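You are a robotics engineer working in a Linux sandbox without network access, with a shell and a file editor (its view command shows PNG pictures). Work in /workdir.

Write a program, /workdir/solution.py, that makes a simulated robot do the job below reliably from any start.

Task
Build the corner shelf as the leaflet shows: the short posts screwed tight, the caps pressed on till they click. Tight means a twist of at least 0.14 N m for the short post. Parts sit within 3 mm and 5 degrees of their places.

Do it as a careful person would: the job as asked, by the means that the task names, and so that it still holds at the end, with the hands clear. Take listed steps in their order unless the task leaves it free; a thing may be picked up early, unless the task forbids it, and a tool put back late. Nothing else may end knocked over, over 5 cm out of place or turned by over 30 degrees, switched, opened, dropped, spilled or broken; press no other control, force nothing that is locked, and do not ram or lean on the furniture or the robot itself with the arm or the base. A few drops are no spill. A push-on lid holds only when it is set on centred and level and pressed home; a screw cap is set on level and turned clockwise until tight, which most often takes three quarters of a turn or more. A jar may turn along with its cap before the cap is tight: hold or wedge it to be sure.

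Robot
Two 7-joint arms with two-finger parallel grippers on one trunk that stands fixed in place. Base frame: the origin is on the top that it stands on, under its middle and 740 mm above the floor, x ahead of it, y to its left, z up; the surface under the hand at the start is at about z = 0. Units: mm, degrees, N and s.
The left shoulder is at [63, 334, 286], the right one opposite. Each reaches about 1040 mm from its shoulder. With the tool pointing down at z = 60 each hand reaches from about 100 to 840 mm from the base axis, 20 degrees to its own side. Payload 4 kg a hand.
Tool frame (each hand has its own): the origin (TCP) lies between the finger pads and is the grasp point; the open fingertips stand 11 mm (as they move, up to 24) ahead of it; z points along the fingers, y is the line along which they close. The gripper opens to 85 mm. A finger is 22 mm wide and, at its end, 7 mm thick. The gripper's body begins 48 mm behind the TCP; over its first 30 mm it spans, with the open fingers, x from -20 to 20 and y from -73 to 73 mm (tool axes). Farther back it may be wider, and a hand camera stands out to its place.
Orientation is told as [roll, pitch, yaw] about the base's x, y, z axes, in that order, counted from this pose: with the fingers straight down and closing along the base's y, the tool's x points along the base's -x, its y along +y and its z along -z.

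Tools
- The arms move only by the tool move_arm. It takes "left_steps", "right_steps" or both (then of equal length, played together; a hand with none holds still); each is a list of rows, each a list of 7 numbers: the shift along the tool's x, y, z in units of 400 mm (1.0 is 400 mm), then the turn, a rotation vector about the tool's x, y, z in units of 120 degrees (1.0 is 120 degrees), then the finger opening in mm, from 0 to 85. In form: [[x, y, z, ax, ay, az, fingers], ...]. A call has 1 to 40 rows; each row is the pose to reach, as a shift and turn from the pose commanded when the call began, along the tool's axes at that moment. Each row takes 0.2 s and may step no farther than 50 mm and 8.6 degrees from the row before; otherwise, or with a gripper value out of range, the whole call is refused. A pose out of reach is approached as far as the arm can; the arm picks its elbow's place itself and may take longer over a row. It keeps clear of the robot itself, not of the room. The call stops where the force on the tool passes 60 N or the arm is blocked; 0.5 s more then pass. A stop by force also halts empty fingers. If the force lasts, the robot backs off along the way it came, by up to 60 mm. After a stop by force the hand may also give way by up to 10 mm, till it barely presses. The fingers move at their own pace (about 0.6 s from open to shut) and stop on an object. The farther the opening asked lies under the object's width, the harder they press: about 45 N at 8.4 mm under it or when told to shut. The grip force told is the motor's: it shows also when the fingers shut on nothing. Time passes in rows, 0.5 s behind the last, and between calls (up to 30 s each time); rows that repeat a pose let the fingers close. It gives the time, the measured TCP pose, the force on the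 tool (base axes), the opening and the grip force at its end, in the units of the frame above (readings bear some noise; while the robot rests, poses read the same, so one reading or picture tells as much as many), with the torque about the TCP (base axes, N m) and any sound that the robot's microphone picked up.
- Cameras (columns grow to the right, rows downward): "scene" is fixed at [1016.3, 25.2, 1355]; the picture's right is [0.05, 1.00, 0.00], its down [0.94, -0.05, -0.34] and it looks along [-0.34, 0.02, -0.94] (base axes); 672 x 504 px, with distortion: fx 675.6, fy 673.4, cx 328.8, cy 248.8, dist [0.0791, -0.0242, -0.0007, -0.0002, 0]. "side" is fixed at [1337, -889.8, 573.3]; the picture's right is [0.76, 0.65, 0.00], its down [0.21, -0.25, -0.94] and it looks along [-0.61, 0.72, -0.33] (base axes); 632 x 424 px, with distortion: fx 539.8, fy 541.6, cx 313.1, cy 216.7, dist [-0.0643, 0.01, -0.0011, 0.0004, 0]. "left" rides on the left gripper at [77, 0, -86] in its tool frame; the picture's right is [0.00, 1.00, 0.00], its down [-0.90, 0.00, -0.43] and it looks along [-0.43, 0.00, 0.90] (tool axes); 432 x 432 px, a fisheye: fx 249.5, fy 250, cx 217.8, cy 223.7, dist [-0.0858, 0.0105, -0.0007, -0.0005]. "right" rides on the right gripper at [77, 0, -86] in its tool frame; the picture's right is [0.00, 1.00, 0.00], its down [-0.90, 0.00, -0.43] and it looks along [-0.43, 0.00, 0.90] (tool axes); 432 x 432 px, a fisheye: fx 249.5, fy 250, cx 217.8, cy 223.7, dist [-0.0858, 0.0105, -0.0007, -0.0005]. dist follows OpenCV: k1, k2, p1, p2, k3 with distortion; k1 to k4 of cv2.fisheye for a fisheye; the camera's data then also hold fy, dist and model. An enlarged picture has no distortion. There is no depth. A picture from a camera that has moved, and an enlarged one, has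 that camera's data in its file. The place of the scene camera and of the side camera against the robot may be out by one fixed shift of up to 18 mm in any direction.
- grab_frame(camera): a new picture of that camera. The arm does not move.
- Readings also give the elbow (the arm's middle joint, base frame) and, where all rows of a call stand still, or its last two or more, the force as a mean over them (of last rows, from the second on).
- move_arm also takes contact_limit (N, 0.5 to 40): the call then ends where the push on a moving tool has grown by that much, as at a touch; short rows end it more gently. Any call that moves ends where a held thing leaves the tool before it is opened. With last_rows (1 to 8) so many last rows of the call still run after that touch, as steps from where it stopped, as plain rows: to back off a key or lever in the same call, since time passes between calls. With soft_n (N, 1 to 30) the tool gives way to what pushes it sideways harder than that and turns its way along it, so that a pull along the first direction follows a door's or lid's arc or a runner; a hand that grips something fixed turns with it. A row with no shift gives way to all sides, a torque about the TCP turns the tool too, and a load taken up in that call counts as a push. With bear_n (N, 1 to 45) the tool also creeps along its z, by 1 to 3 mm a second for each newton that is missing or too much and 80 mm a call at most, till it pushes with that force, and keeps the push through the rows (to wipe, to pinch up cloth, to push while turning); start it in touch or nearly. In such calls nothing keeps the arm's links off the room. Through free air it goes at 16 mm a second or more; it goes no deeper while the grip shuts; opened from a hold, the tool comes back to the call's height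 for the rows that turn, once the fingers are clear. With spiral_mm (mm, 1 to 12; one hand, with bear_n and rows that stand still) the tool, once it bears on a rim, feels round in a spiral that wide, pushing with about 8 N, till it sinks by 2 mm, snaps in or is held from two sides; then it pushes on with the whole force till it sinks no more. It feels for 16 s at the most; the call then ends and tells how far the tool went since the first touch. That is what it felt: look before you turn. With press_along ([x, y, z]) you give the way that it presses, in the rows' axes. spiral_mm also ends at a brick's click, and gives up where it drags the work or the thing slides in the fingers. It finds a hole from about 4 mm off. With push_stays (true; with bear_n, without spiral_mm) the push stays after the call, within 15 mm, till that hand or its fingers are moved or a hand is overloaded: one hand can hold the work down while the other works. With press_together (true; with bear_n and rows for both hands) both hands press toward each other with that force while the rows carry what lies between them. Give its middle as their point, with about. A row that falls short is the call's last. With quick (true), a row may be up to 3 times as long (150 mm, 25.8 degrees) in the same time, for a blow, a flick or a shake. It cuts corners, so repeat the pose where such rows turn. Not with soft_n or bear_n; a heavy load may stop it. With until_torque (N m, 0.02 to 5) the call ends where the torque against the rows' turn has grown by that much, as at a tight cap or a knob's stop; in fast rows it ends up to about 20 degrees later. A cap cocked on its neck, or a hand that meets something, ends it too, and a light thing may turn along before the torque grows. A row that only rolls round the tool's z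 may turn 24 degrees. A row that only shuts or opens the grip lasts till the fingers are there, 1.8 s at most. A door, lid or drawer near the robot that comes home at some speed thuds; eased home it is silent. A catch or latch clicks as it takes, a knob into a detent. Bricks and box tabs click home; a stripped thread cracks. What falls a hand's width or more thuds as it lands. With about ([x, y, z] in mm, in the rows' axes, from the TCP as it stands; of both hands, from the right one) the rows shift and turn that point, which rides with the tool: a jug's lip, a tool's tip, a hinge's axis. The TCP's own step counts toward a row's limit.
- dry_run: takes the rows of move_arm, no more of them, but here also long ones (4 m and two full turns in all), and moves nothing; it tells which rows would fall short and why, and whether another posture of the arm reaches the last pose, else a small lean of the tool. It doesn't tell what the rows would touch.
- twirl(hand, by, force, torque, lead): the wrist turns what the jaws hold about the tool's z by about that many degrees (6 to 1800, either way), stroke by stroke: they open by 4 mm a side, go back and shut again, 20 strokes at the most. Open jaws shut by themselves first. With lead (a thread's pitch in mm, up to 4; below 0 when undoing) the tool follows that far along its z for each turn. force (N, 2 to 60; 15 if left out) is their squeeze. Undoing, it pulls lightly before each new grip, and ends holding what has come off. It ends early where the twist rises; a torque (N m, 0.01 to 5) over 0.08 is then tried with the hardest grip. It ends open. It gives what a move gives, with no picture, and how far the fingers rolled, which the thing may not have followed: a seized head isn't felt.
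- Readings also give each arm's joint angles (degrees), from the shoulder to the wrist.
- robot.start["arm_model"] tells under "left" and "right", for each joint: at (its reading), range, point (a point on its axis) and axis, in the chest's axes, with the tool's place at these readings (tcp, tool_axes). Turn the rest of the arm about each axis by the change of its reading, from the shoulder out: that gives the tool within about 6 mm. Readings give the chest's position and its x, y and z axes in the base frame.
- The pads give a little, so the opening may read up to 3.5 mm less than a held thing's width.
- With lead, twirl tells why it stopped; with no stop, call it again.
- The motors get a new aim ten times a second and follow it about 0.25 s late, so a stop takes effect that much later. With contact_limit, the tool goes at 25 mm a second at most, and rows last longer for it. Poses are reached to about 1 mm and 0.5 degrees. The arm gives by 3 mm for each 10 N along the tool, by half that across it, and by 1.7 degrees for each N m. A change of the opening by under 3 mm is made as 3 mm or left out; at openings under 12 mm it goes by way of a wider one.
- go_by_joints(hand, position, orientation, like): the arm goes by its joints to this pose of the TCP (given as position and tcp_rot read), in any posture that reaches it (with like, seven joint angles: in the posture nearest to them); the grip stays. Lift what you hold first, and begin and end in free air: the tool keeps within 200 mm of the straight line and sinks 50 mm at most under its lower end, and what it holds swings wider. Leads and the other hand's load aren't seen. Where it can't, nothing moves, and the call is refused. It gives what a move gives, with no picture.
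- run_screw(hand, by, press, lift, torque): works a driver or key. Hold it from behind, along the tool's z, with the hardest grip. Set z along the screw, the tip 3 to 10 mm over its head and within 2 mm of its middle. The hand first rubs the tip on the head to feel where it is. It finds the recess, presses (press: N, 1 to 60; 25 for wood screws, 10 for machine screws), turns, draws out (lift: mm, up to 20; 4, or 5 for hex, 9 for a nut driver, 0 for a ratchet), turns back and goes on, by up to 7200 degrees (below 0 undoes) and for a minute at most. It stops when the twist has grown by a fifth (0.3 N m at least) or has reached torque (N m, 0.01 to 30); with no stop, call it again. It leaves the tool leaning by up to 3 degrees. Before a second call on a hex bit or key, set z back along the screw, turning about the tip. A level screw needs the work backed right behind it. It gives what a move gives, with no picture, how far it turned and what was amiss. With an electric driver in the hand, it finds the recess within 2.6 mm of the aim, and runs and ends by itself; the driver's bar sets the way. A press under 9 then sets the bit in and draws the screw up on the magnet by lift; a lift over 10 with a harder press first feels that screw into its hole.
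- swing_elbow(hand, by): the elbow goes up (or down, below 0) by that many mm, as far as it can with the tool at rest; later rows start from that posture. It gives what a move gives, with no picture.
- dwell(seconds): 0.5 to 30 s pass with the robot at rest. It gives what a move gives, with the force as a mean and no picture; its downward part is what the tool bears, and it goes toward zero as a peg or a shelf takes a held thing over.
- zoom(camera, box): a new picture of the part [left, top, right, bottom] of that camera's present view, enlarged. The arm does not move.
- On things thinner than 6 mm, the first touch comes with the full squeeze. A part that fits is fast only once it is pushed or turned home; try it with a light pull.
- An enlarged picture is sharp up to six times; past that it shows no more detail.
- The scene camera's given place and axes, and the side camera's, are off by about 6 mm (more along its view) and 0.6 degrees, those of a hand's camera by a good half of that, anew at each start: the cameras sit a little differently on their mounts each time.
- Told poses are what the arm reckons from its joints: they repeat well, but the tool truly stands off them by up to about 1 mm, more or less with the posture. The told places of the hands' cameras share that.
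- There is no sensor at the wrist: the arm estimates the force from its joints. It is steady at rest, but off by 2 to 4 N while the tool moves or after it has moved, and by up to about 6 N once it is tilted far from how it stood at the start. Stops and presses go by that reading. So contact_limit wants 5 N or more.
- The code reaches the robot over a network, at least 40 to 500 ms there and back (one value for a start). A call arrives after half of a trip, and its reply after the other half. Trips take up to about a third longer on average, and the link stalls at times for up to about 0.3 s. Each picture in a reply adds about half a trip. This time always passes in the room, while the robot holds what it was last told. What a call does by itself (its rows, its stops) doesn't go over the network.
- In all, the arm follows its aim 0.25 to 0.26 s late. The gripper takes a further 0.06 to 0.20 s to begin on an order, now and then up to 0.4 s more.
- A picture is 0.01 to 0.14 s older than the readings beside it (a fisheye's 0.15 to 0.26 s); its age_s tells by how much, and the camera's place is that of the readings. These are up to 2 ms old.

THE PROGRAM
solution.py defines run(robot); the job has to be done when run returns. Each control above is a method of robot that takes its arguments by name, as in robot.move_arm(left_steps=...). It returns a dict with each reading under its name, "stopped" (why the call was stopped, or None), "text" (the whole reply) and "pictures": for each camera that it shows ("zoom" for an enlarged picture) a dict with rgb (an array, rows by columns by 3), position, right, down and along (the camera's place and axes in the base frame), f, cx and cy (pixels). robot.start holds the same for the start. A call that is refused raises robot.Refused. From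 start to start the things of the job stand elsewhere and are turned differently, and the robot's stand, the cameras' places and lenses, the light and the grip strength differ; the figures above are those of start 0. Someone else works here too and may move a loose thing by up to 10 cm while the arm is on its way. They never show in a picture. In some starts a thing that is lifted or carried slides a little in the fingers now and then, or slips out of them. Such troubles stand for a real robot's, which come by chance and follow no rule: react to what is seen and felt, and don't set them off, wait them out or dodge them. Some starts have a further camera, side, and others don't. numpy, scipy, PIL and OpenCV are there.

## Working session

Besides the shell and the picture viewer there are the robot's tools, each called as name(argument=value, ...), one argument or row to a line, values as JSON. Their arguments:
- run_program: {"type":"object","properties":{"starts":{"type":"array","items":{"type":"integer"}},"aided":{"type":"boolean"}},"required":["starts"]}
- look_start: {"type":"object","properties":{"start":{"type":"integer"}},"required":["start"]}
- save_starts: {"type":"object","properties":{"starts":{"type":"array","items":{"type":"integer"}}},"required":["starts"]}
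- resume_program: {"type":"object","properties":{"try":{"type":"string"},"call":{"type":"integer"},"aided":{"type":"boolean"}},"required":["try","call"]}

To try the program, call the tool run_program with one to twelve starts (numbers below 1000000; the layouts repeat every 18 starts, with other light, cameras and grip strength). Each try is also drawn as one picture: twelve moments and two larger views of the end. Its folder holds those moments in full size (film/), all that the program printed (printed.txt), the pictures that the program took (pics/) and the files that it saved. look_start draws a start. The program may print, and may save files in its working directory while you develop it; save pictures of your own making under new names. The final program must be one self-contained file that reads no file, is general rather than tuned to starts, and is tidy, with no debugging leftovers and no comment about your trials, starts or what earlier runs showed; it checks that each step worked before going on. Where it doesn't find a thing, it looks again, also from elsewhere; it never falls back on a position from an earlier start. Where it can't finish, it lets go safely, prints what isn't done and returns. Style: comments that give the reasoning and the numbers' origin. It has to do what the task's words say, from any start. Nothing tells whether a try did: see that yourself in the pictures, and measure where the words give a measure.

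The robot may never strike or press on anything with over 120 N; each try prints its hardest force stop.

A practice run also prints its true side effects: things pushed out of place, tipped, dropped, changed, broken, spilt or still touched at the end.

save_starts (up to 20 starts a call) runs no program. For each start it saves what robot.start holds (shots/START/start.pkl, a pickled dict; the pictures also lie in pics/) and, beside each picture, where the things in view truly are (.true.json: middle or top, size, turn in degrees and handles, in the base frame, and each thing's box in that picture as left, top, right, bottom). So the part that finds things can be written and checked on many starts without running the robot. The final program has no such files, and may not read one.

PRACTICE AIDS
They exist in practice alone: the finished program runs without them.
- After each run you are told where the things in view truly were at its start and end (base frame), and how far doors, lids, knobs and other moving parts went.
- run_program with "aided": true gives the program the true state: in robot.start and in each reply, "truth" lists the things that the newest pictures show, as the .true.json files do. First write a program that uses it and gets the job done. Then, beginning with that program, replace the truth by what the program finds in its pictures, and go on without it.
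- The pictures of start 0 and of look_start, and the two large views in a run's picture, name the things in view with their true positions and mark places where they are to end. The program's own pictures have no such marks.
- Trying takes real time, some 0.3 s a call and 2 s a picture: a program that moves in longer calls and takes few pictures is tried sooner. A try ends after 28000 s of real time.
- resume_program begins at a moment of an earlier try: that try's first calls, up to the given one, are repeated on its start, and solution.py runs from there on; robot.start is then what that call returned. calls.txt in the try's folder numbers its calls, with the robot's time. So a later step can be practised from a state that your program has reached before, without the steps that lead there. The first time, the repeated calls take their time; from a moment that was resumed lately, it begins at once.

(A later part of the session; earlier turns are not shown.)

```bash
cd /workdir && ls && ls dev && wc -l dev/*.py && cat runs/011_start1/log.txt | head -100 && ls runs/011_start1 runs/011_start1/dbg
```

```text
build.sh
dev
mont.py
pics
runs
shots
solution.py
start0
tr.py
b_motion.py
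c_shapes.py
cap_util.py
d2_spot.py
d_vision.py
dims.py
e_room.py
f_eyes.py
g_job.py
kin_test.py
meas.py
off.py
off2.py
showshots.py
t_col.py
t_grip.py
t_rec.py
t_show.py
t_spot.py
x0.py
x1.py
x2.py
x3.py
x4.py
x5.py
x6.py
z_debug.py
  250 dev/b_motion.py
  167 dev/c_shapes.py
   30 dev/cap_util.py
   62 dev/d2_spot.py
  212 dev/d_vision.py
   51 dev/dims.py
  170 dev/e_room.py
  107 dev/f_eyes.py
  251 dev/g_job.py
   16 dev/kin_test.py
   85 dev/meas.py
   24 dev/off.py
   19 dev/off2.py
    7 dev/showshots.py
   19 dev/t_col.py
   17 dev/t_grip.py
   15 dev/t_rec.py
   11 dev/t_show.py
   22 dev/t_spot.py
   28 dev/x0.py
   30 dev/x1.py
   28 dev/x2.py
   24 dev/x3.py
   16 dev/x4.py
   28 dev/x5.py
   13 dev/x6.py
   65 dev/z_debug.py
 1767 total
    8/   6 jump [P[ 450. -450.  390.] lean0 cam-0] => None [-15.3  12.9   3.   76.4  -0.9  90.9  18.3]  (5s)
   16/  13 jump [P[450. 450. 390.] lean0 cam-0] => None [-16.2  12.9   1.4  76.4  -0.2  90.8  17.5]  (6s)
   60/  55 calibrate [right, P[366.3 -11.5  30. ] lean180 cam-1] => True (array([365.1, -20.2,  22.9]), array([-4.1, -3.3,  2.3, -0.1,  0.2, -0.3]))  (39s)
   97/  89 calibrate [left, P[366.3 -11.5  30. ] lean180 cam-1] => True (array([366. , -19.9,  22.6]), array([-2.6, -2.4, -3.7, -0.2,  0.1,  0. ]))  (34s)
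   97/  90 set_up [] => None  #1 (90s)
  116/ 113 inspect [right, [675.6 -54.8  14.8]] => [C[673.7 -55.4   9.8] t0 b-25]  #2 (14s)
  126/ 122 inspect [right, [ 484.1 -324.8   14.8]] => [S[ 484.1 -326.    26.6] t90 b-2, S[ 459.1 -325.    26.7] t90 b178]  #3 (9s)
  142/ 135 inspect [left, [479.2 201.2  14.8]] => [C[479.8 200.9  24.3] t0 b51]  #4 (9s)
  158/ 148 inspect [right, [ 493.6 -122.8   14.8]] => [C[ 490.9 -123.4   24.2] t0 b-75]  #5 (9s)
  158/ 148 survey [] => None [B[437.4  52.   32. ] t0 b0, H[437.2 306.8  51.3] t0 b0, H[ 437.5 -204.1   49. ] t0 b0, L[597.2 277.2  71.9] t0 b0, L[598.7 401.2  72. ] t0 b0, L[598.7 329.2  72. ] t0 b0, C[673.7 -55.4   9.8] t0 b-25, S[ 653.6 -111.3   27.2] t90 b81, S[ 484.1 -326.    26.6] t90 b-2, S[ 459.1 -325.    26.7] t90 b178, C[479.8 200.9  24.3] t0 b51, C[ 490.9 -123.4   24.2] t0 b-75]  (58s)
  158/ 148 choose [S[ 653.6 -111.3   27.2] t90 b81, P[391.4   6.   31.9] lean180 cam0] => [4.65, left P[ 654.  -108.8   42.2] lean45 cam81 -> P[538.6 157.7  65.4] lean45 cam45 open 37/37, False]   (1s)
  158/ 149 choose [S[ 484.1 -326.    26.6] t90 b-2, P[391.4   6.   31.9] lean180 cam0] => [7.48, right P[ 510.2 -327.1   43.6] lean37 cam-2 -> P[544.8 151.9  89.1] lean53 cam75 open 32/37, False]   (1s)
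  158/ 154 choose [S[ 459.1 -325.    26.7] t90 b178, P[391.4   6.   31.9] lean180 cam0] => [9.97, right P[ 476.6 -325.7   45.2] lean15 cam-2 -> P[549.2 150.8  45.6] lean15 cam-90 open 28/37, False]   (5s)
  174/ 166 inspect [right, [ 653.6 -111.3   14.8], 25] => []  #6 (12s)
runs/011_start1:
calls.txt
dbg
film
film.png
log.txt
pics
printed.txt
solution.py

runs/011_start1/dbg:
001_set_up.jpg
001_set_up.pkl
002_inspect.jpg
002_inspect.pkl
003_inspect.jpg
003_inspect.pkl
004_inspect.jpg
004_inspect.pkl
005_inspect.jpg
005_inspect.pkl
006_inspect.jpg
006_inspect.pkl
```

```bash
cd /workdir && cat dev/b_motion.py
```

```text
import copy
import functools
import itertools

import cv2
import numpy as np
from scipy import ndimage
from scipy.spatial.transform import Rotation

X, Y, Z = np.eye(3)
DOWN = np.diag([-1.0, 1.0, -1.0])      # tool axes at roll = pitch = yaw = 0
WRIST, REACH = 310.0, 715.0            # TCP to wrist centre, and shoulder to wrist centre at most


def vec(*numbers):
    return np.array(numbers, float)


def unit(v):
    return v / np.linalg.norm(v, axis=-1, keepdims=True)


def norm(v):
    return float(np.linalg.norm(v))


def turn(rotvec_degrees):
    """Rotation matrix of a rotation vector given in degrees."""
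    return cv2.Rodrigues(np.radians(np.asarray(rotvec_degrees, float)))[0]


def rotvec(R):
    return Rotation.from_matrix(R).as_rotvec(degrees=True)


def angle(a, b):
    return float(np.degrees(np.arccos(np.clip(unit(a) @ unit(b), -1, 1))))


def swing(a, b):
    """The smallest rotation that takes direction a to direction b."""
    axis = np.cross(a, b)
    if norm(axis) < 1e-9:
        axis = np.cross(a, X if abs(a[0]) < 0.9 else Y)
    return turn(unit(axis) * angle(a, b))


def heading(degrees):
    return vec(np.cos(np.radians(degrees)), np.sin(np.radians(degrees)), 0)


def bearing(v):
    return float(np.degrees(np.arctan2(v[1], v[0])))


def wrap(degrees):
    return (degrees + 180) % 360 - 180


def down(camera_side, lean=0.0):
    """Tool pointing down, its camera towards the given heading, leaning that way by `lean`."""
    return turn(Z * (camera_side + 180)) @ DOWN @ turn(-Y * lean)


class Pose:
    def __init__(self, p=(0, 0, 0), R=np.eye(3)):
        self.p, self.R = np.array(p, float), np.array(R, float)

    def __matmul__(self, other):
        return Pose(self.p + self.R @ other.p, self.R @ other.R)

    def __call__(self, points):
        return np.asarray(points, float) @ self.R.T + self.p

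    def __add__(self, shift):
        return Pose(self.p + shift, self.R)

    def inv(self):
        return Pose(-self.R.T @ self.p, self.R.T)

    def nudged(self, d):
        """Shifted by d[:3] (mm) and turned by d[3:] (degrees), both in its own axes."""
        return self @ Pose(d[:3], turn(d[3:]))

    def towards(self, other, share):
        return Pose(self.p + share * (other.p - self.p),
                    self.R @ turn(share * rotvec(self.R.T @ other.R)))

    @property
    def axis(self):
        return self.R[:, 2]


def eased(length):
    """Shares of a way that is `length` rows long, slow at both ends so that nothing held is jolted."""
    pace = np.ones(int(length) + 2 if length > 1 else 1)
    pace[[0, -1]] = 0.5
    return np.cumsum(pace) / pace.sum()


def line(a, b, step=40.0):
    """Rows from pose a to pose b; a row may step 50 mm and 8.6 degrees."""
    return [a.towards(b, share) for share in eased(max(norm(b.p - a.p) / step, norm(rotvec(a.R.T @ b.R)) / 8))]


def glides(a, b):
    """Rows from a to b with the tool kept pointing downwards, turning either way round."""
    leans = [rotvec(swing(-Z, pose.axis)) for pose in (a, b)]
    first, last = (bearing(turn(-lean) @ pose.R[:, 0]) for lean, pose in zip(leans, (a, b)))
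    short = wrap(last - first)
    for spin in (short, short - np.copysign(360, short)):
        length = max(norm(b.p - a.p) / 40, (abs(spin) + norm(leans[1] - leans[0])) / 8)
        yield [Pose(a.p + share * (b.p - a.p), turn(leans[0] + share * (leans[1] - leans[0])) @ down(first + share * spin))
               for share in eased(length)]


class Chain:
    """Kinematics of one arm, from the model that the robot tells."""

    def __init__(self, model, chest):
        self.at = np.array(model["at"])
        self.low, self.high = np.array(model["range"]).T
        self.points = chest(model["point"])
        self.axes = unit(np.array(model["axis"]) @ chest.R.T)
        self.tool = chest @ Pose(model["tcp"], Rotation.from_matrix(np.array(model["tool_axes"]).T).as_matrix())

    def forward(self, q):
        T, points, axes = Pose(), [], []
        for point, axis, change in zip(self.points, self.axes, q - self.at):
            points.append(T(point))
            axes.append(T.R @ axis)
            R = turn(axis * change)
            T = T @ Pose(point - R @ point, R)
        return T @ self.tool, np.array(points), np.array(axes)

    def solve(self, goal, q, free=(0, 1, 3, 4, 5, 6)):
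        """Damped Newton steps on the free joints; None if they do not converge."""
        q, free = np.array(q, float), list(free)
        for _ in range(40):
            tool, points, axes = self.forward(q)
            miss = np.r_[(goal.p - tool.p) / 300, cv2.Rodrigues(goal.R @ tool.R.T)[0].ravel()]
            if norm(miss) < 2e-3:
                return q
            J = np.hstack([np.cross(axes, tool.p - points) / 300, axes]).T[:, free]
            step = J.T @ np.linalg.solve(J @ J.T + 1e-3 * np.eye(6), miss)
            q[free] += np.degrees(step * min(1, 0.6 / norm(step)))
        return None

    def margin(self, q):
        return float(np.minimum(q - self.low, self.high - q).min())

    def follows(self, poses, q):
        """Whether the joints stay in range along these poses."""
        for pose in poses:
            q = self.solve(pose, q)
            if q is None or self.margin(q) < 2:
                return False
        return True

    def postures(self, goal):
        """Elbow-up postures for a tool pose, the most upright elbow first."""
        wrist = goal.p - WRIST * goal.axis - self.points[0]
        for swivel in (0, 25, -25, 50, -50):
            q = vec(bearing(wrist) * np.sign(self.axes[0][2]), 35, swivel, 80, 0, 65, 0)
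            tool, _, axes = self.forward(q)
            twist = rotvec(goal.R @ (swing(tool.axis, goal.axis) @ tool.R).T)
            q[6] = twist @ goal.axis * np.sign(axes[6] @ tool.axis)
            q = self.solve(goal, q)
            if q is not None:
                yield wrap(q)


class Hand:
    """One arm. It remembers the commanded pose, because rows count from that."""

    def __init__(self, robot, name):
        self.robot, self.name, self.reply = robot, name, robot.start
        self.side = 1 if name == "left" else -1
        chest = Pose(self.reply["chest position"], np.array(self.reply["chest axes"]).T)
        self.chain = Chain(self.reply["arm_model"][name], chest)
        self.aim, self.opening = self.pose, 85.0
        self.camera = None
        self.held, self.carried = None, None       # a part, and its pose in the tool frame

    def reading(self, what):
        return np.array(self.reply[f"{self.name}_{what}"], float)

    @property
    def pose(self):
        return Pose(self.reading("position"),
                    Rotation.from_euler("xyz", self.reading("tcp_rot"), degrees=True).as_matrix() @ DOWN)

    @property
    def width(self):
        return float(self.reading("grip_width"))

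    @property
    def joints(self):
        return self.reading("joint angles")

    def wrist(self, pose):
        """From the shoulder to the wrist's centre."""
        return pose.p - WRIST * pose.axis - self.chain.points[1]

    def posture(self, pose):
        """Joint angles for a pose, clear of the limits, of a straight wrist and of the other arm."""
        wrist = self.wrist(pose)
        if norm(wrist) > REACH or wrist[1] * self.side < -500:
            return None
        return next((q for q in self.chain.postures(pose) if self.chain.margin(q) > 10 and q[5] > 15), None)

    def drawn_in(self, pose):
        """The pose, moved level towards the shoulder if it is out of reach."""
        wrist = self.wrist(pose)
        spare = np.sqrt(max(REACH ** 2 - wrist[2] ** 2, 0)) / norm(wrist[:2])
        return pose + vec(*wrist[:2], 0) * min(spare - 1, 0)

    def rows(self, poses):
        back = self.aim.inv()
        return [[float(v) for v in (*(r.p / 400), *(rotvec(r.R) / 120), self.opening)]
                for r in (back @ pose for pose in poses)]

    def play(self, poses, **options):
        """Runs rows through the poses; False if that ended early."""
        while poses:
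            # A call takes 40 rows, and a row's rotation vector must stay short of half a turn.
            count = len(list(itertools.takewhile(lambda pose: norm(rotvec(self.aim.R.T @ pose.R)) < 170, poses[:40])))
            self.reply = self.robot.move_arm(**{f"{self.name}_steps": self.rows(poses[:count])}, **options)
            if self.reply["stopped"] or "out of reach" in self.reply["text"] or "bear_n" in options:
                self.aim = self.pose
                return False
            self.aim, poses = poses[count - 1], poses[count:]
        return True

    def move(self, *goals, step=40.0, **options):
        return self.play([pose for a, b in zip((self.aim, *goals), goals) for pose in line(a, b, step)], **options)

    def grip(self, opening):
        self.opening = float(opening)
        self.play([self.aim])

    def rest(self, seconds=0.5):
        self.reply = self.robot.dwell(seconds=seconds)

    def jump(self, goal):
        """Goes by the joints, which also brings the elbow back up."""
        rpy = Rotation.from_matrix(goal.R @ DOWN).as_euler("xyz", degrees=True)
        self.reply = self.robot.go_by_joints(hand=self.name, position=goal.p.tolist(), orientation=rpy.tolist(),
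                                             like=self.posture(goal).tolist())
        self.aim = self.pose if self.reply["stopped"] else goal
```

```bash
cd /workdir && cat dev/c_shapes.py
```

```text
# ---------------------------------------------------------------------------------------------
# Shapes. Sizes (mm) are measured on the kit's parts with the hand cameras.
# ---------------------------------------------------------------------------------------------

TIER_RADIUS, PLATE, LIP_TOP, LIP_THICK, LIP_LONG = 170.0, 9.0, 25.0, 5.0, 167.0
SEATS = np.array([[26.0, 26.0, PLATE], [141.0, 26.0, PLATE], [26.0, 141.0, PLATE]])   # holes or studs
HOLE_RADIUS, STUD_HEIGHT = 6.8, 11.0
BOARD_TOP, TABLE_TOP = -8.0, -23.0     # heights from the bottom tier's underside: it has feet
BOARD = np.array([[-30.0, -315.0], [290.0, 485.0]])     # the kit board, from the same corner


def ring(radius, z, count=24, centre=(0, 0), span=None):
    a = np.radians(np.linspace(0, span or 360, count, endpoint=span is not None))
    return np.c_[centre[0] + radius * np.cos(a), centre[1] + radius * np.sin(a), np.full(count, z)]


def lathe(profile, centre=(0, 0)):
    return np.vstack([ring(radius, z, centre=centre) for z, radius in profile])


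def corners(low, high):
    return np.array(list(itertools.product(*zip(low, high))), float)


def extruded(plan, z, bottom, top):
    """Signed distance to a prism, from the signed distance to its ground plan."""
    upright = np.maximum(bottom - z, z - top)
    return np.hypot(np.maximum(plan, 0), np.maximum(upright, 0)) + np.minimum(np.maximum(plan, upright), 0)


def to_box(points, low, high):
    out = np.maximum(np.subtract(low, points), points - high)
    return np.linalg.norm(np.maximum(out, 0), axis=1) + np.minimum(out.max(axis=1), 0)


def to_cylinder(points, radius, bottom, top, centre=(0, 0)):
    return extruded(np.hypot(*(points[:, :2] - centre).T) - radius, points[:, 2], bottom, top)


def box_skin(low, high, spacing):
    """Points on the faces of a box."""
    ticks = [np.linspace(a, b, int(np.ceil((b - a) / spacing)) + 1) for a, b in zip(low, high)]
    grid = np.stack(np.meshgrid(*ticks), -1).reshape(-1, 3)
    return grid[to_box(grid, low, high) > -1e-6]


class Round:
    """A turned part: origin in the middle of its foot, z along its axis."""

    def __init__(self, name, tone, *profiles, faces=()):
        self.name, self.tone, self.profiles, self.faces = name, tone, profiles, faces
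        self.pieces = [lathe(profile) for profile in profiles]
        self.radius = max(radius for _, radius in profiles[0])
        self.width = 2 * self.radius
        self.body, self.height = profiles[0][-1][0], profiles[-1][-1][0]
        self.middle = Z * self.height / 2
        self.size = float(np.hypot(self.height / 2, self.radius))
        self.skin = np.vstack([ring(np.interp(z, *np.array(profile).T), z, 12) for profile in profiles
                               for z in np.linspace(profile[0][0], profile[-1][0], 2 + int((profile[-1][0] - profile[0][0]) / 6))])

    def distance(self, points):
        return np.min([to_cylinder(points, max(r for _, r in profile), profile[0][0], profile[-1][0])
                       for profile in self.profiles], axis=0)

    def edges(self, eye, project):
        found = [(*outline(self.pieces, project, 1.5), self.tone)]
        for z, radius, facing, tone in self.faces:
            if unit(eye - Z * z)[2] * facing > 0.3:
                found.append((*outline([ring(radius, z)], project, 1.5), tone))
        return found


class Tier:
    """A quarter disc with a lip on both straight sides: origin under its square corner."""
    lips = [((0, 0, PLATE), (LIP_LONG, LIP_THICK, LIP_TOP)), ((0, 0, PLATE), (LIP_THICK, LIP_LONG, LIP_TOP))]
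    middle, size, width = vec(72, 72, PLATE), 125.0, LIP_THICK

    def __init__(self, name, studded):
        self.name, self.studded = name, studded
        plate = [np.vstack([ring(TIER_RADIUS, z, 40, span=90), Z * z]) for z in (0, PLATE)]
        self.pieces = [np.vstack(plate)] + [corners(*lip) for lip in self.lips]
        grid = box_skin((0, 0, 0), (TIER_RADIUS, TIER_RADIUS, PLATE), 12)
        self.skin = np.vstack(plate + [grid[np.hypot(*grid.T[:2]) < TIER_RADIUS]] + [box_skin(*lip, 12) for lip in self.lips])

    def distance(self, points):
        x, y, z = points.T
        plan = np.maximum(np.hypot(np.maximum(x, 0), np.maximum(y, 0)) - TIER_RADIUS, -np.minimum(x, y))
        found = [extruded(plan, z, 0, PLATE)] + [to_box(points, *lip) for lip in self.lips]
        if self.studded:
            found += [to_cylinder(points, 4, 0, PLATE + STUD_HEIGHT, seat[:2]) for seat in SEATS]
        return np.min(found, axis=0)

    def edges(self, eye, project):
        found = [(*outline(self.pieces, project, 5), "wood")]
        for seat in SEATS:
            if self.studded:
                stud = lathe([(PLATE, 4), (PLATE + STUD_HEIGHT - 2, 4), (PLATE + STUD_HEIGHT, 2.8)], seat)
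                points, normals = outline([stud], project, 1.2)
                found.append((points, -normals, "wood"))
                continue
            # What one sees through a hole is bounded by its upper and its lower rim in turn.
            rims = [ring(HOLE_RADIUS, z, centre=seat) for z in (0, PLATE)]
            for rim, other in (rims, rims[::-1]):
                points, normals = outline([rim], project, 1.2)
                seen = within(project(other[hull(project(other))]), project(points))
                found.append((points[seen], -normals[seen], "wood"))
        return found


BOTTOM, HOLED = Tier("bottom tier", True), Tier("holed tier", False)
SHORT = Round("short post", "dark", [(0, 11.6), (70, 11.6)], [(70, 5.8), (92, 5.8), (95, 3.8)])
LONG = Round("long post", "pale", [(0, 11.9), (95, 11.9)], [(95, 5.8), (110, 5.8), (113, 3.8)])
# A cap shows its flat top as a crease in the cone round it, or else the shade in its socket.
CAP = Round("cap", "dark", [(0, 13), (13.7, 13), (18, 8)], faces=[(18, 8, 1, "crease"), (0, 6.3, -1, "shade")])


class Block:
    """A box-shaped piece of the furniture."""

    def __init__(self, low, high):
        self.low, self.high = vec(*low), vec(*high)
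        self.middle, self.size = (self.low + self.high) / 2, norm(self.high - self.low) / 2

    def distance(self, points):
        return to_box(points, self.low, self.high)


class Part:
    def __init__(self, kind, pose):
        self.kind, self.pose, self.built = kind, pose, False

    @property
    def middle(self):
        return self.pose(self.kind.middle)

    @property
    def tilt(self):
        return angle(self.pose.axis, Z)


def fingertip(opening):
    """How far the tips stand ahead of the TCP: 11 mm when open, then on an arc of 57.5 mm."""
    return float(np.sqrt(57.5 ** 2 - (opening / 2 - 5.7) ** 2) - 33)


def gripper_boxes(opening):
    """Boxes that enclose the hand in its tool frame, each with a fitting spacing of test points."""
    half, tip = opening / 2, fingertip(opening)
    finger = [((-11, half, tip - 38), (11, half + 7.5, tip), 3.5),          # pad
              ((-8, half + 7, tip - 38), (8, half + 13.5, tip - 7), 4),     # its carrier
              ((-15, half, tip - 58), (15, half + 33, tip - 37), 7),        # joint behind it
              ((-20, 12, -60), (20, half + 16, tip - 50), 8),               # inner link
              ((-15, half + 16, -64), (15, half + 44, tip - 54), 9),        # outer link
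              ((-15, 30, -92), (15, 70, -58), 10)]                          # knuckle
    mirrored = [((lo[0], -hi[1], lo[2]), (hi[0], -lo[1], hi[2]), step) for lo, hi, step in finger]
    return finger + mirrored + [((-20, -38, -85), (20, 38, -48), 10),       # palm
                                ((-62, -42, -150), (42, 42, -80), 15),      # body with its plug
                                ((42, -22, -125), (100, 22, -74), 12),      # camera
                                ((-48, -48, -355), (48, 48, -150), 24),     # wrist
                                ((48, -48, -185), (85, 48, -150), 18)]      # the wrist's own housing


@functools.lru_cache(maxsize=None)
def gripper_skin(opening):
    return np.vstack([box_skin(*box) for box in gripper_boxes(opening)])
```

```bash
cd /workdir && cat dev/d_vision.py dev/d2_spot.py
```

```text
# ---------------------------------------------------------------------------------------------
# Vision: the outlines of the known shapes are fitted to the edges in enlarged pictures.
# ---------------------------------------------------------------------------------------------

def hull(pixels):
    return cv2.convexHull(pixels.astype(np.float32), returnPoints=False).ravel()


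def within(polygon, pixels):
    side = unit(np.roll(polygon, -1, 0) - polygon)
    off = pixels[:, None] - polygon
    return (side[:, 0] * off[..., 1] - side[:, 1] * off[..., 0] > 0).all(axis=1)


def outline(pieces, project, spacing):
    """Points on the silhouette of convex pieces, and their outward normals in the picture."""
    rims = [piece[hull(project(piece))] for piece in pieces]
    points, normals = [], []
    for rim in rims:
        loop = np.vstack([rim, rim[:1]])
        way = np.r_[0, np.cumsum(np.linalg.norm(np.diff(loop, axis=0), axis=1))]
        at = np.arange(spacing / 2, way[-1], spacing)
        k = np.searchsorted(way, at) - 1
        spots = loop[k] + (loop[k + 1] - loop[k]) * ((at - way[k]) / (way[k + 1] - way[k]))[:, None]
        outward = unit(np.diff(project(loop), axis=0))[k] @ [[0, -1], [1, 0]]
        free = np.ones(len(at), bool)
        for other in rims:
            if other is not rim:
                free &= ~within(project(other), project(spots) + 0.05 * outward)
        points.append(spots[free])
        normals.append(outward[free])
    return np.vstack(points), np.vstack(normals)


def camera_pose(picture):
    axes = np.array([picture["right"], picture["down"], picture["along"]]).T
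    return Pose(picture["position"], Rotation.from_matrix(axes).as_matrix())


class Camera:
    """A camera's place on whatever carries it; `error` is found by calibration."""

    def __init__(self, picture, told):
        self.told, self.error = told, np.zeros(6)
        self.mat = None     # how the board's grey-blue mat looks to this camera
        self.lens = {key: value for key, value in picture.items() if key != "rgb"}
        self.size = np.array(picture["rgb"].shape[1::-1])

    @property
    def mount(self):
        return self.told.nudged(self.error)

    def box(self, carrier, points):
        """The part of the camera's own (distorted) picture that holds the points."""
        lens = self.lens
        matrix = np.array([[lens["f"], 0, lens["cx"]], [0, lens.get("fy", lens["f"]), lens["cy"]], [0, 0, 1]])
        seen = (carrier @ self.mount).inv()(points)
        seen[:, 2] = np.maximum(seen[:, 2], 0.5 * np.hypot(*seen.T[:2]))
        model = cv2.fisheye if lens.get("model") == "fisheye" else cv2
        dist = np.array(lens.get("dist", np.zeros(4)), float)
        pixels = model.projectPoints(seen[None], np.zeros(3), np.zeros(3), matrix, dist)[0].reshape(-1, 2)
        # Past six times an enlarged picture gains nothing.
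        half = np.clip(np.ptp(pixels, axis=0), self.size / 6, self.size) / 2
        middle = np.clip((pixels.min(0) + pixels.max(0)) / 2, half, self.size - half)
        return [int(round(v)) for v in (*(middle - half), *(middle + half))]


class View:
    """An enlarged (pinhole) picture. A fourth channel is 0 where the hand hides the scene."""

    def __init__(self, picture, camera, carrier, opening=None):
        self.camera, self.carrier = camera, carrier
        self.f, self.centre = picture["f"], vec(picture["cx"], picture["cy"])
        rgb = cv2.GaussianBlur(picture["rgb"].astype(np.float32), (0, 0), 1.0)
        self.image = np.dstack([rgb, np.ones_like(rgb[..., 0])])
        if opening is not None:
            for low, high, _ in gripper_boxes(opening)[:13]:
                self.hide(carrier(corners(np.subtract(low, 1.5), np.add(high, 1.5))))

    @property
    def pose(self):
        return self.carrier @ self.camera.mount

    def pixels(self, seen):
        return seen[..., :2] / np.maximum(seen[..., 2:], 5) * self.f + self.centre

    def project(self, points):
        return self.pixels(self.pose.inv()(points))

    def hide(self, points):
        """Marks what a convex thing covers as unknown."""
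        pixels = self.project(points)
        known = self.image[..., 3].copy()
        cv2.fillConvexPoly(known, pixels[hull(pixels)].astype(np.int32), 0)
        self.image[..., 3] = known

    def without(self, parts):
        """A copy in which these parts count as unknown, since they may hide others."""
        view = copy.copy(self)
        view.image = self.image.copy()
        for part in parts:
            for piece in part.kind.pieces:
                view.hide(part.pose(piece))
        return view

    def sample(self, pixels):
        return cv2.remap(self.image, pixels.astype(np.float32), None, cv2.INTER_LINEAR, borderValue=0)


def contrast(tone, step, colour):
    """How well a change of colour from inside to outside suits the edge of a thing of this tone.
    Shares of the colour are used, which depend neither on the exposure nor on the colour cast.
    A shadow's edge changes the lightness but hardly the warmth, so warmth counts double."""
    share = step / (colour + 5)
    lighter, warmer = share.mean(axis=-1), share[..., 0] - share[..., 2]
    return {"dark": lambda: lighter + 2 * np.abs(warmer),
            "pale": lambda: np.maximum(-lighter, 0) + 2 * np.abs(warmer),
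            "wood": lambda: -1.5 * warmer,
            "crease": lambda: 2 * np.abs(lighter),
            "shade": lambda: lighter}[tone]()


def shades(colour):
    """Lightness and warmth (red over blue), as logarithms."""
    log = np.log(colour[..., :3] + 5)
    return np.stack([log.mean(axis=-1), log[..., 0] - log[..., 2]], -1)


def suits(tone, colour, mat):
    """How well a colour suits a thing of this tone (0 to 1). Against the mat the dark parts are
    0.15 to 0.5 darker, the pale ones 0.2 to 0.55 lighter, both 0.1 warmer; wood is 0.3 warmer or more."""
    if tone not in ("dark", "pale"):
        return 1.0
    lighter, warmer = np.moveaxis(shades(colour) - mat, -1, 0)
    return np.clip((lighter if tone == "pale" else -lighter) / 0.15, 0, 1) * np.clip((0.3 - warmer) / 0.1, 0, 1)


def match_edges(kind, pose, view, reach):
    """Looks up to `reach` mm to both sides of the expected outline. Gives, for each point of it
    that is in sight, the way to the edge (mm), the edge's strength (0 to 1) and how that way
    changes with the part's pose and with the camera's."""
    relative = view.pose.inv() @ pose
    scale = view.f / relative(kind.middle)[2]                      # pixels for each mm
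    pace = max(0.7, reach * scale / 30)
    gap = max(2, int(round(max(0.4, reach / 8) * scale / pace)))
    count = int(np.ceil(reach * scale / pace)) + 1
    ticks = np.arange(-count - gap, count + gap + 1) * pace
    found = []
    for points, normals, tone in kind.edges(relative.inv().p, lambda p: view.pixels(relative(p))):
        if not len(points):
            continue
        seen = relative(points)
        line = view.sample(view.pixels(seen)[:, None] + ticks[:, None] * normals[:, None])
        inner, outer = line[:, :-2 * gap], line[:, 2 * gap:]
        known = np.minimum(inner, outer)[..., 3] > 0.999
        step, colour = (outer - inner)[..., :3], (outer + inner)[:, 1:-1, :3] / 2
        # Neighbours are judged against the same colour, or the peak would lean to the dark side.
        before, here, after = (contrast(tone, step[:, k:step.shape[1] - 2 + k], colour) for k in range(3))
        way = ticks[gap + 1:-gap - 1] + pace * 0.5 * (before - after) / np.minimum(before - 2 * here + after, -1e-6)
        way = way * seen[:, 2:] / view.f
        peak = (here >= before) & (here > after) & known[:, :-2] & known[:, 2:]
        # Grain gives steps of about 0.04, a clear edge 0.2 or more.
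        quality = np.where(peak, np.tanh(np.maximum(here - 0.04, 0) / 0.15), 0)
        inside = view.sample(view.pixels(seen)[:, None] + (ticks[gap + 1:-gap - 1, None] - 2 * scale) * normals[:, None])
        quality = quality * suits(tone, inside, view.camera.mat)
        best = np.arange(len(points)), (quality * np.exp(-np.minimum(way / reach, 5) ** 2)).argmax(axis=1)
        push = np.c_[normals, -(normals * seen[:, :2]).sum(axis=1) / seen[:, 2]]
        own = push @ relative.R
        rows = np.c_[np.where(quality[best] > 0, way[best], 0), quality[best],
                     own, np.radians(np.cross(points - kind.middle, own)), -push, -np.radians(np.cross(seen, push))]
        found.append(rows[known[:, count]])
    rows = np.vstack(found)
    return rows[:, 0], rows[:, 1], rows[:, 2:8], rows[:, 8:]


def shifted(kind, pose, change):
    """A pose changed in its own axes, the turn taken about the part's middle."""
    return pose @ Pose(kind.middle).nudged(change) @ Pose(-kind.middle)


def support(kind, pose, views):
    """The share of the visible outline that lies on an edge (to 0.5 mm or a pixel). It is a
    geometric mean over the pictures, since a wrong reading may well suit one of them."""
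    shares = []
    for view in views:
        slack = max(0.5, norm(view.pose.p - pose.p) / view.f)
        way, quality = match_edges(kind, pose, view, 2 * slack)[:2]
        shares.append((quality * np.exp(-0.5 * (way / slack) ** 2)).sum() / max(len(way), 25))
    return float(np.prod(shares) ** (1 / len(shares)))


def fit(kind, pose, views, doubt=(20, 20, 20, 30, 30, 30), reaches=(6, 6, 4, 4, 2.5, 1.5, 1, 1), camera=None):
    """Robust Gauss-Newton fit of a pose. `doubt` is how far it may stray, in mm and degrees
    along its own axes. With `camera`, that camera's mounting error is solved for as well."""
    stiffness = 1 / np.r_[doubt, (4, 4, 4, 0.5, 0.5, 0.5)] ** 2
    strayed = np.r_[np.zeros(6), camera.error if camera else np.zeros(6)]
    size = 12 if camera else 6
    for reach in reaches:
        way, quality, by_pose, by_camera = (np.concatenate(column) for column in
                                            zip(*(match_edges(kind, pose, view, reach) for view in views)))
        J, change = np.c_[by_pose, by_camera][:, :size], np.zeros(size)
        for slack in (reach / 2, reach / 3, reach / 4):
            weight = quality / (1 + ((way - J @ change) / slack) ** 2) ** 2 / max(reach, 1)
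            change = np.linalg.solve(J.T @ (J * weight[:, None]) + np.diag(stiffness[:size]),
                                     J.T @ (weight * way) - (stiffness * strayed)[:size])
        pose = shifted(kind, pose, change[:6])
        strayed[:size] += change
        if camera:
            camera.error = strayed[6:].copy()
    return pose


def placed(kind, middle, axis=Z, spin=0.0):
    R = swing(Z, axis) @ turn(Z * spin)
    return Pose(middle - R @ kind.middle, R)


@functools.lru_cache(maxsize=None)
def attitudes(kind):
    """The ways in which a part can come to rest, about the origin, its lowest point at z = 0."""
    if isinstance(kind, Tier):
        return [placed(kind, Z * PLATE, Z, spin) for spin in range(0, 360, 4)]
    tilts = (0, 45, 90, 135, 180) if kind is CAP else (0, 90)
    poses = [placed(kind, np.zeros(3), turn(heading(way) * tilt) @ Z) for tilt in tilts
             for way in (range(0, 360, 30 if kind is CAP else 6) if tilt % 180 else [0])]
    return [pose + Z * -pose(kind.skin)[:, 2].min() for pose in poses]


def spot(view, kind, poses, centre, half, cell=2.0, count=3):
    """Slides the outline of each attitude over a level patch of the room, `half` mm to all sides
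    of `centre`. Gives the best places as (share of the outline that lies on edges, pose)."""
    eye, level = view.pose.p, centre[2] + min(pose(kind.middle)[2] for pose in poses)

    def flatten(points):
        return ((eye + (points - eye) * (level - eye[2]) / (points[:, 2:] - eye[2])) - centre)[:, :2] / cell

    outlines = []
    for pose in poses:
        pose = pose + centre
        parts = kind.edges(pose.inv()(eye), lambda p: flatten(pose(p)))
        marks = [(tone, int(round(bearing(normal) / 22.5)) % 16, *np.rint(at).astype(int))
                 for points, normals, tone in parts if len(points) for at, normal in zip(flatten(pose(points)), normals)]
        outlines.append((pose, marks[::1 + len(marks) // 100]))
    inner = int(half / cell)
    rim = max(max(abs(i), abs(j)) for _, marks in outlines for _, _, i, j in marks)
    ticks = (np.arange(4 * (inner + rim) + 2) / 2 - inner - rim - 0.25) * cell
    plane = np.dstack([*np.meshgrid(centre[0] + ticks, centre[1] + ticks, indexing="ij"), np.full((len(ticks),) * 2, level)])
    patch = cv2.resize(view.sample(view.project(plane)), None, fx=0.5, fy=0.5, interpolation=cv2.INTER_AREA)
    known = cv2.erode(patch[..., 3], np.ones((3, 3))) > 0.999
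    colour = cv2.blur(patch[..., :3], (3, 3))
    slope = np.stack([cv2.Sobel(patch[..., :3], -1, *order) / 4 for order in ((0, 1), (1, 0))], -1)

    @functools.lru_cache(maxsize=None)
    def response(tone, way):
        along, across = (slope @ heading(22.5 * way + extra)[:2].astype(np.float32) for extra in (0, 90))
        strength = contrast(tone, along, colour) - np.maximum(contrast(tone, across, colour), contrast(tone, -across, colour))
        inside = np.roll(patch, np.rint(1.5 * heading(22.5 * way)[:2]).astype(int), (0, 1))
        strength = np.tanh(np.maximum(strength - 0.03, 0) / 0.2) * known * suits(tone, inside, view.camera.mat)
        return (strength + cv2.dilate(strength, np.ones((3, 3)))) / 2

    side = 2 * inner + 1
    scores = np.array([sum(response(tone, way)[rim + i:rim + i + side, rim + j:rim + j + side]
                           for tone, way, i, j in marks) / len(marks) for _, marks in outlines])
    found = []
    for _ in range(count):
        k, i, j = np.unravel_index(scores.argmax(), scores.shape)
        found.append((float(scores[k, i, j]), outlines[k][0] + cell * vec(i - inner, j - inner, 0)))
        # Like attitudes nearby are the same find; unlike ones stay, as rival readings of it.
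        alike = [angle(pose.axis, poses[k].axis) < 40 for pose in poses]
        near = int(min(kind.size, 60) / 2 / cell)
        scores[alike, max(i - near, 0):i + near + 1, max(j - near, 0):j + near + 1] = 0
    return found
```

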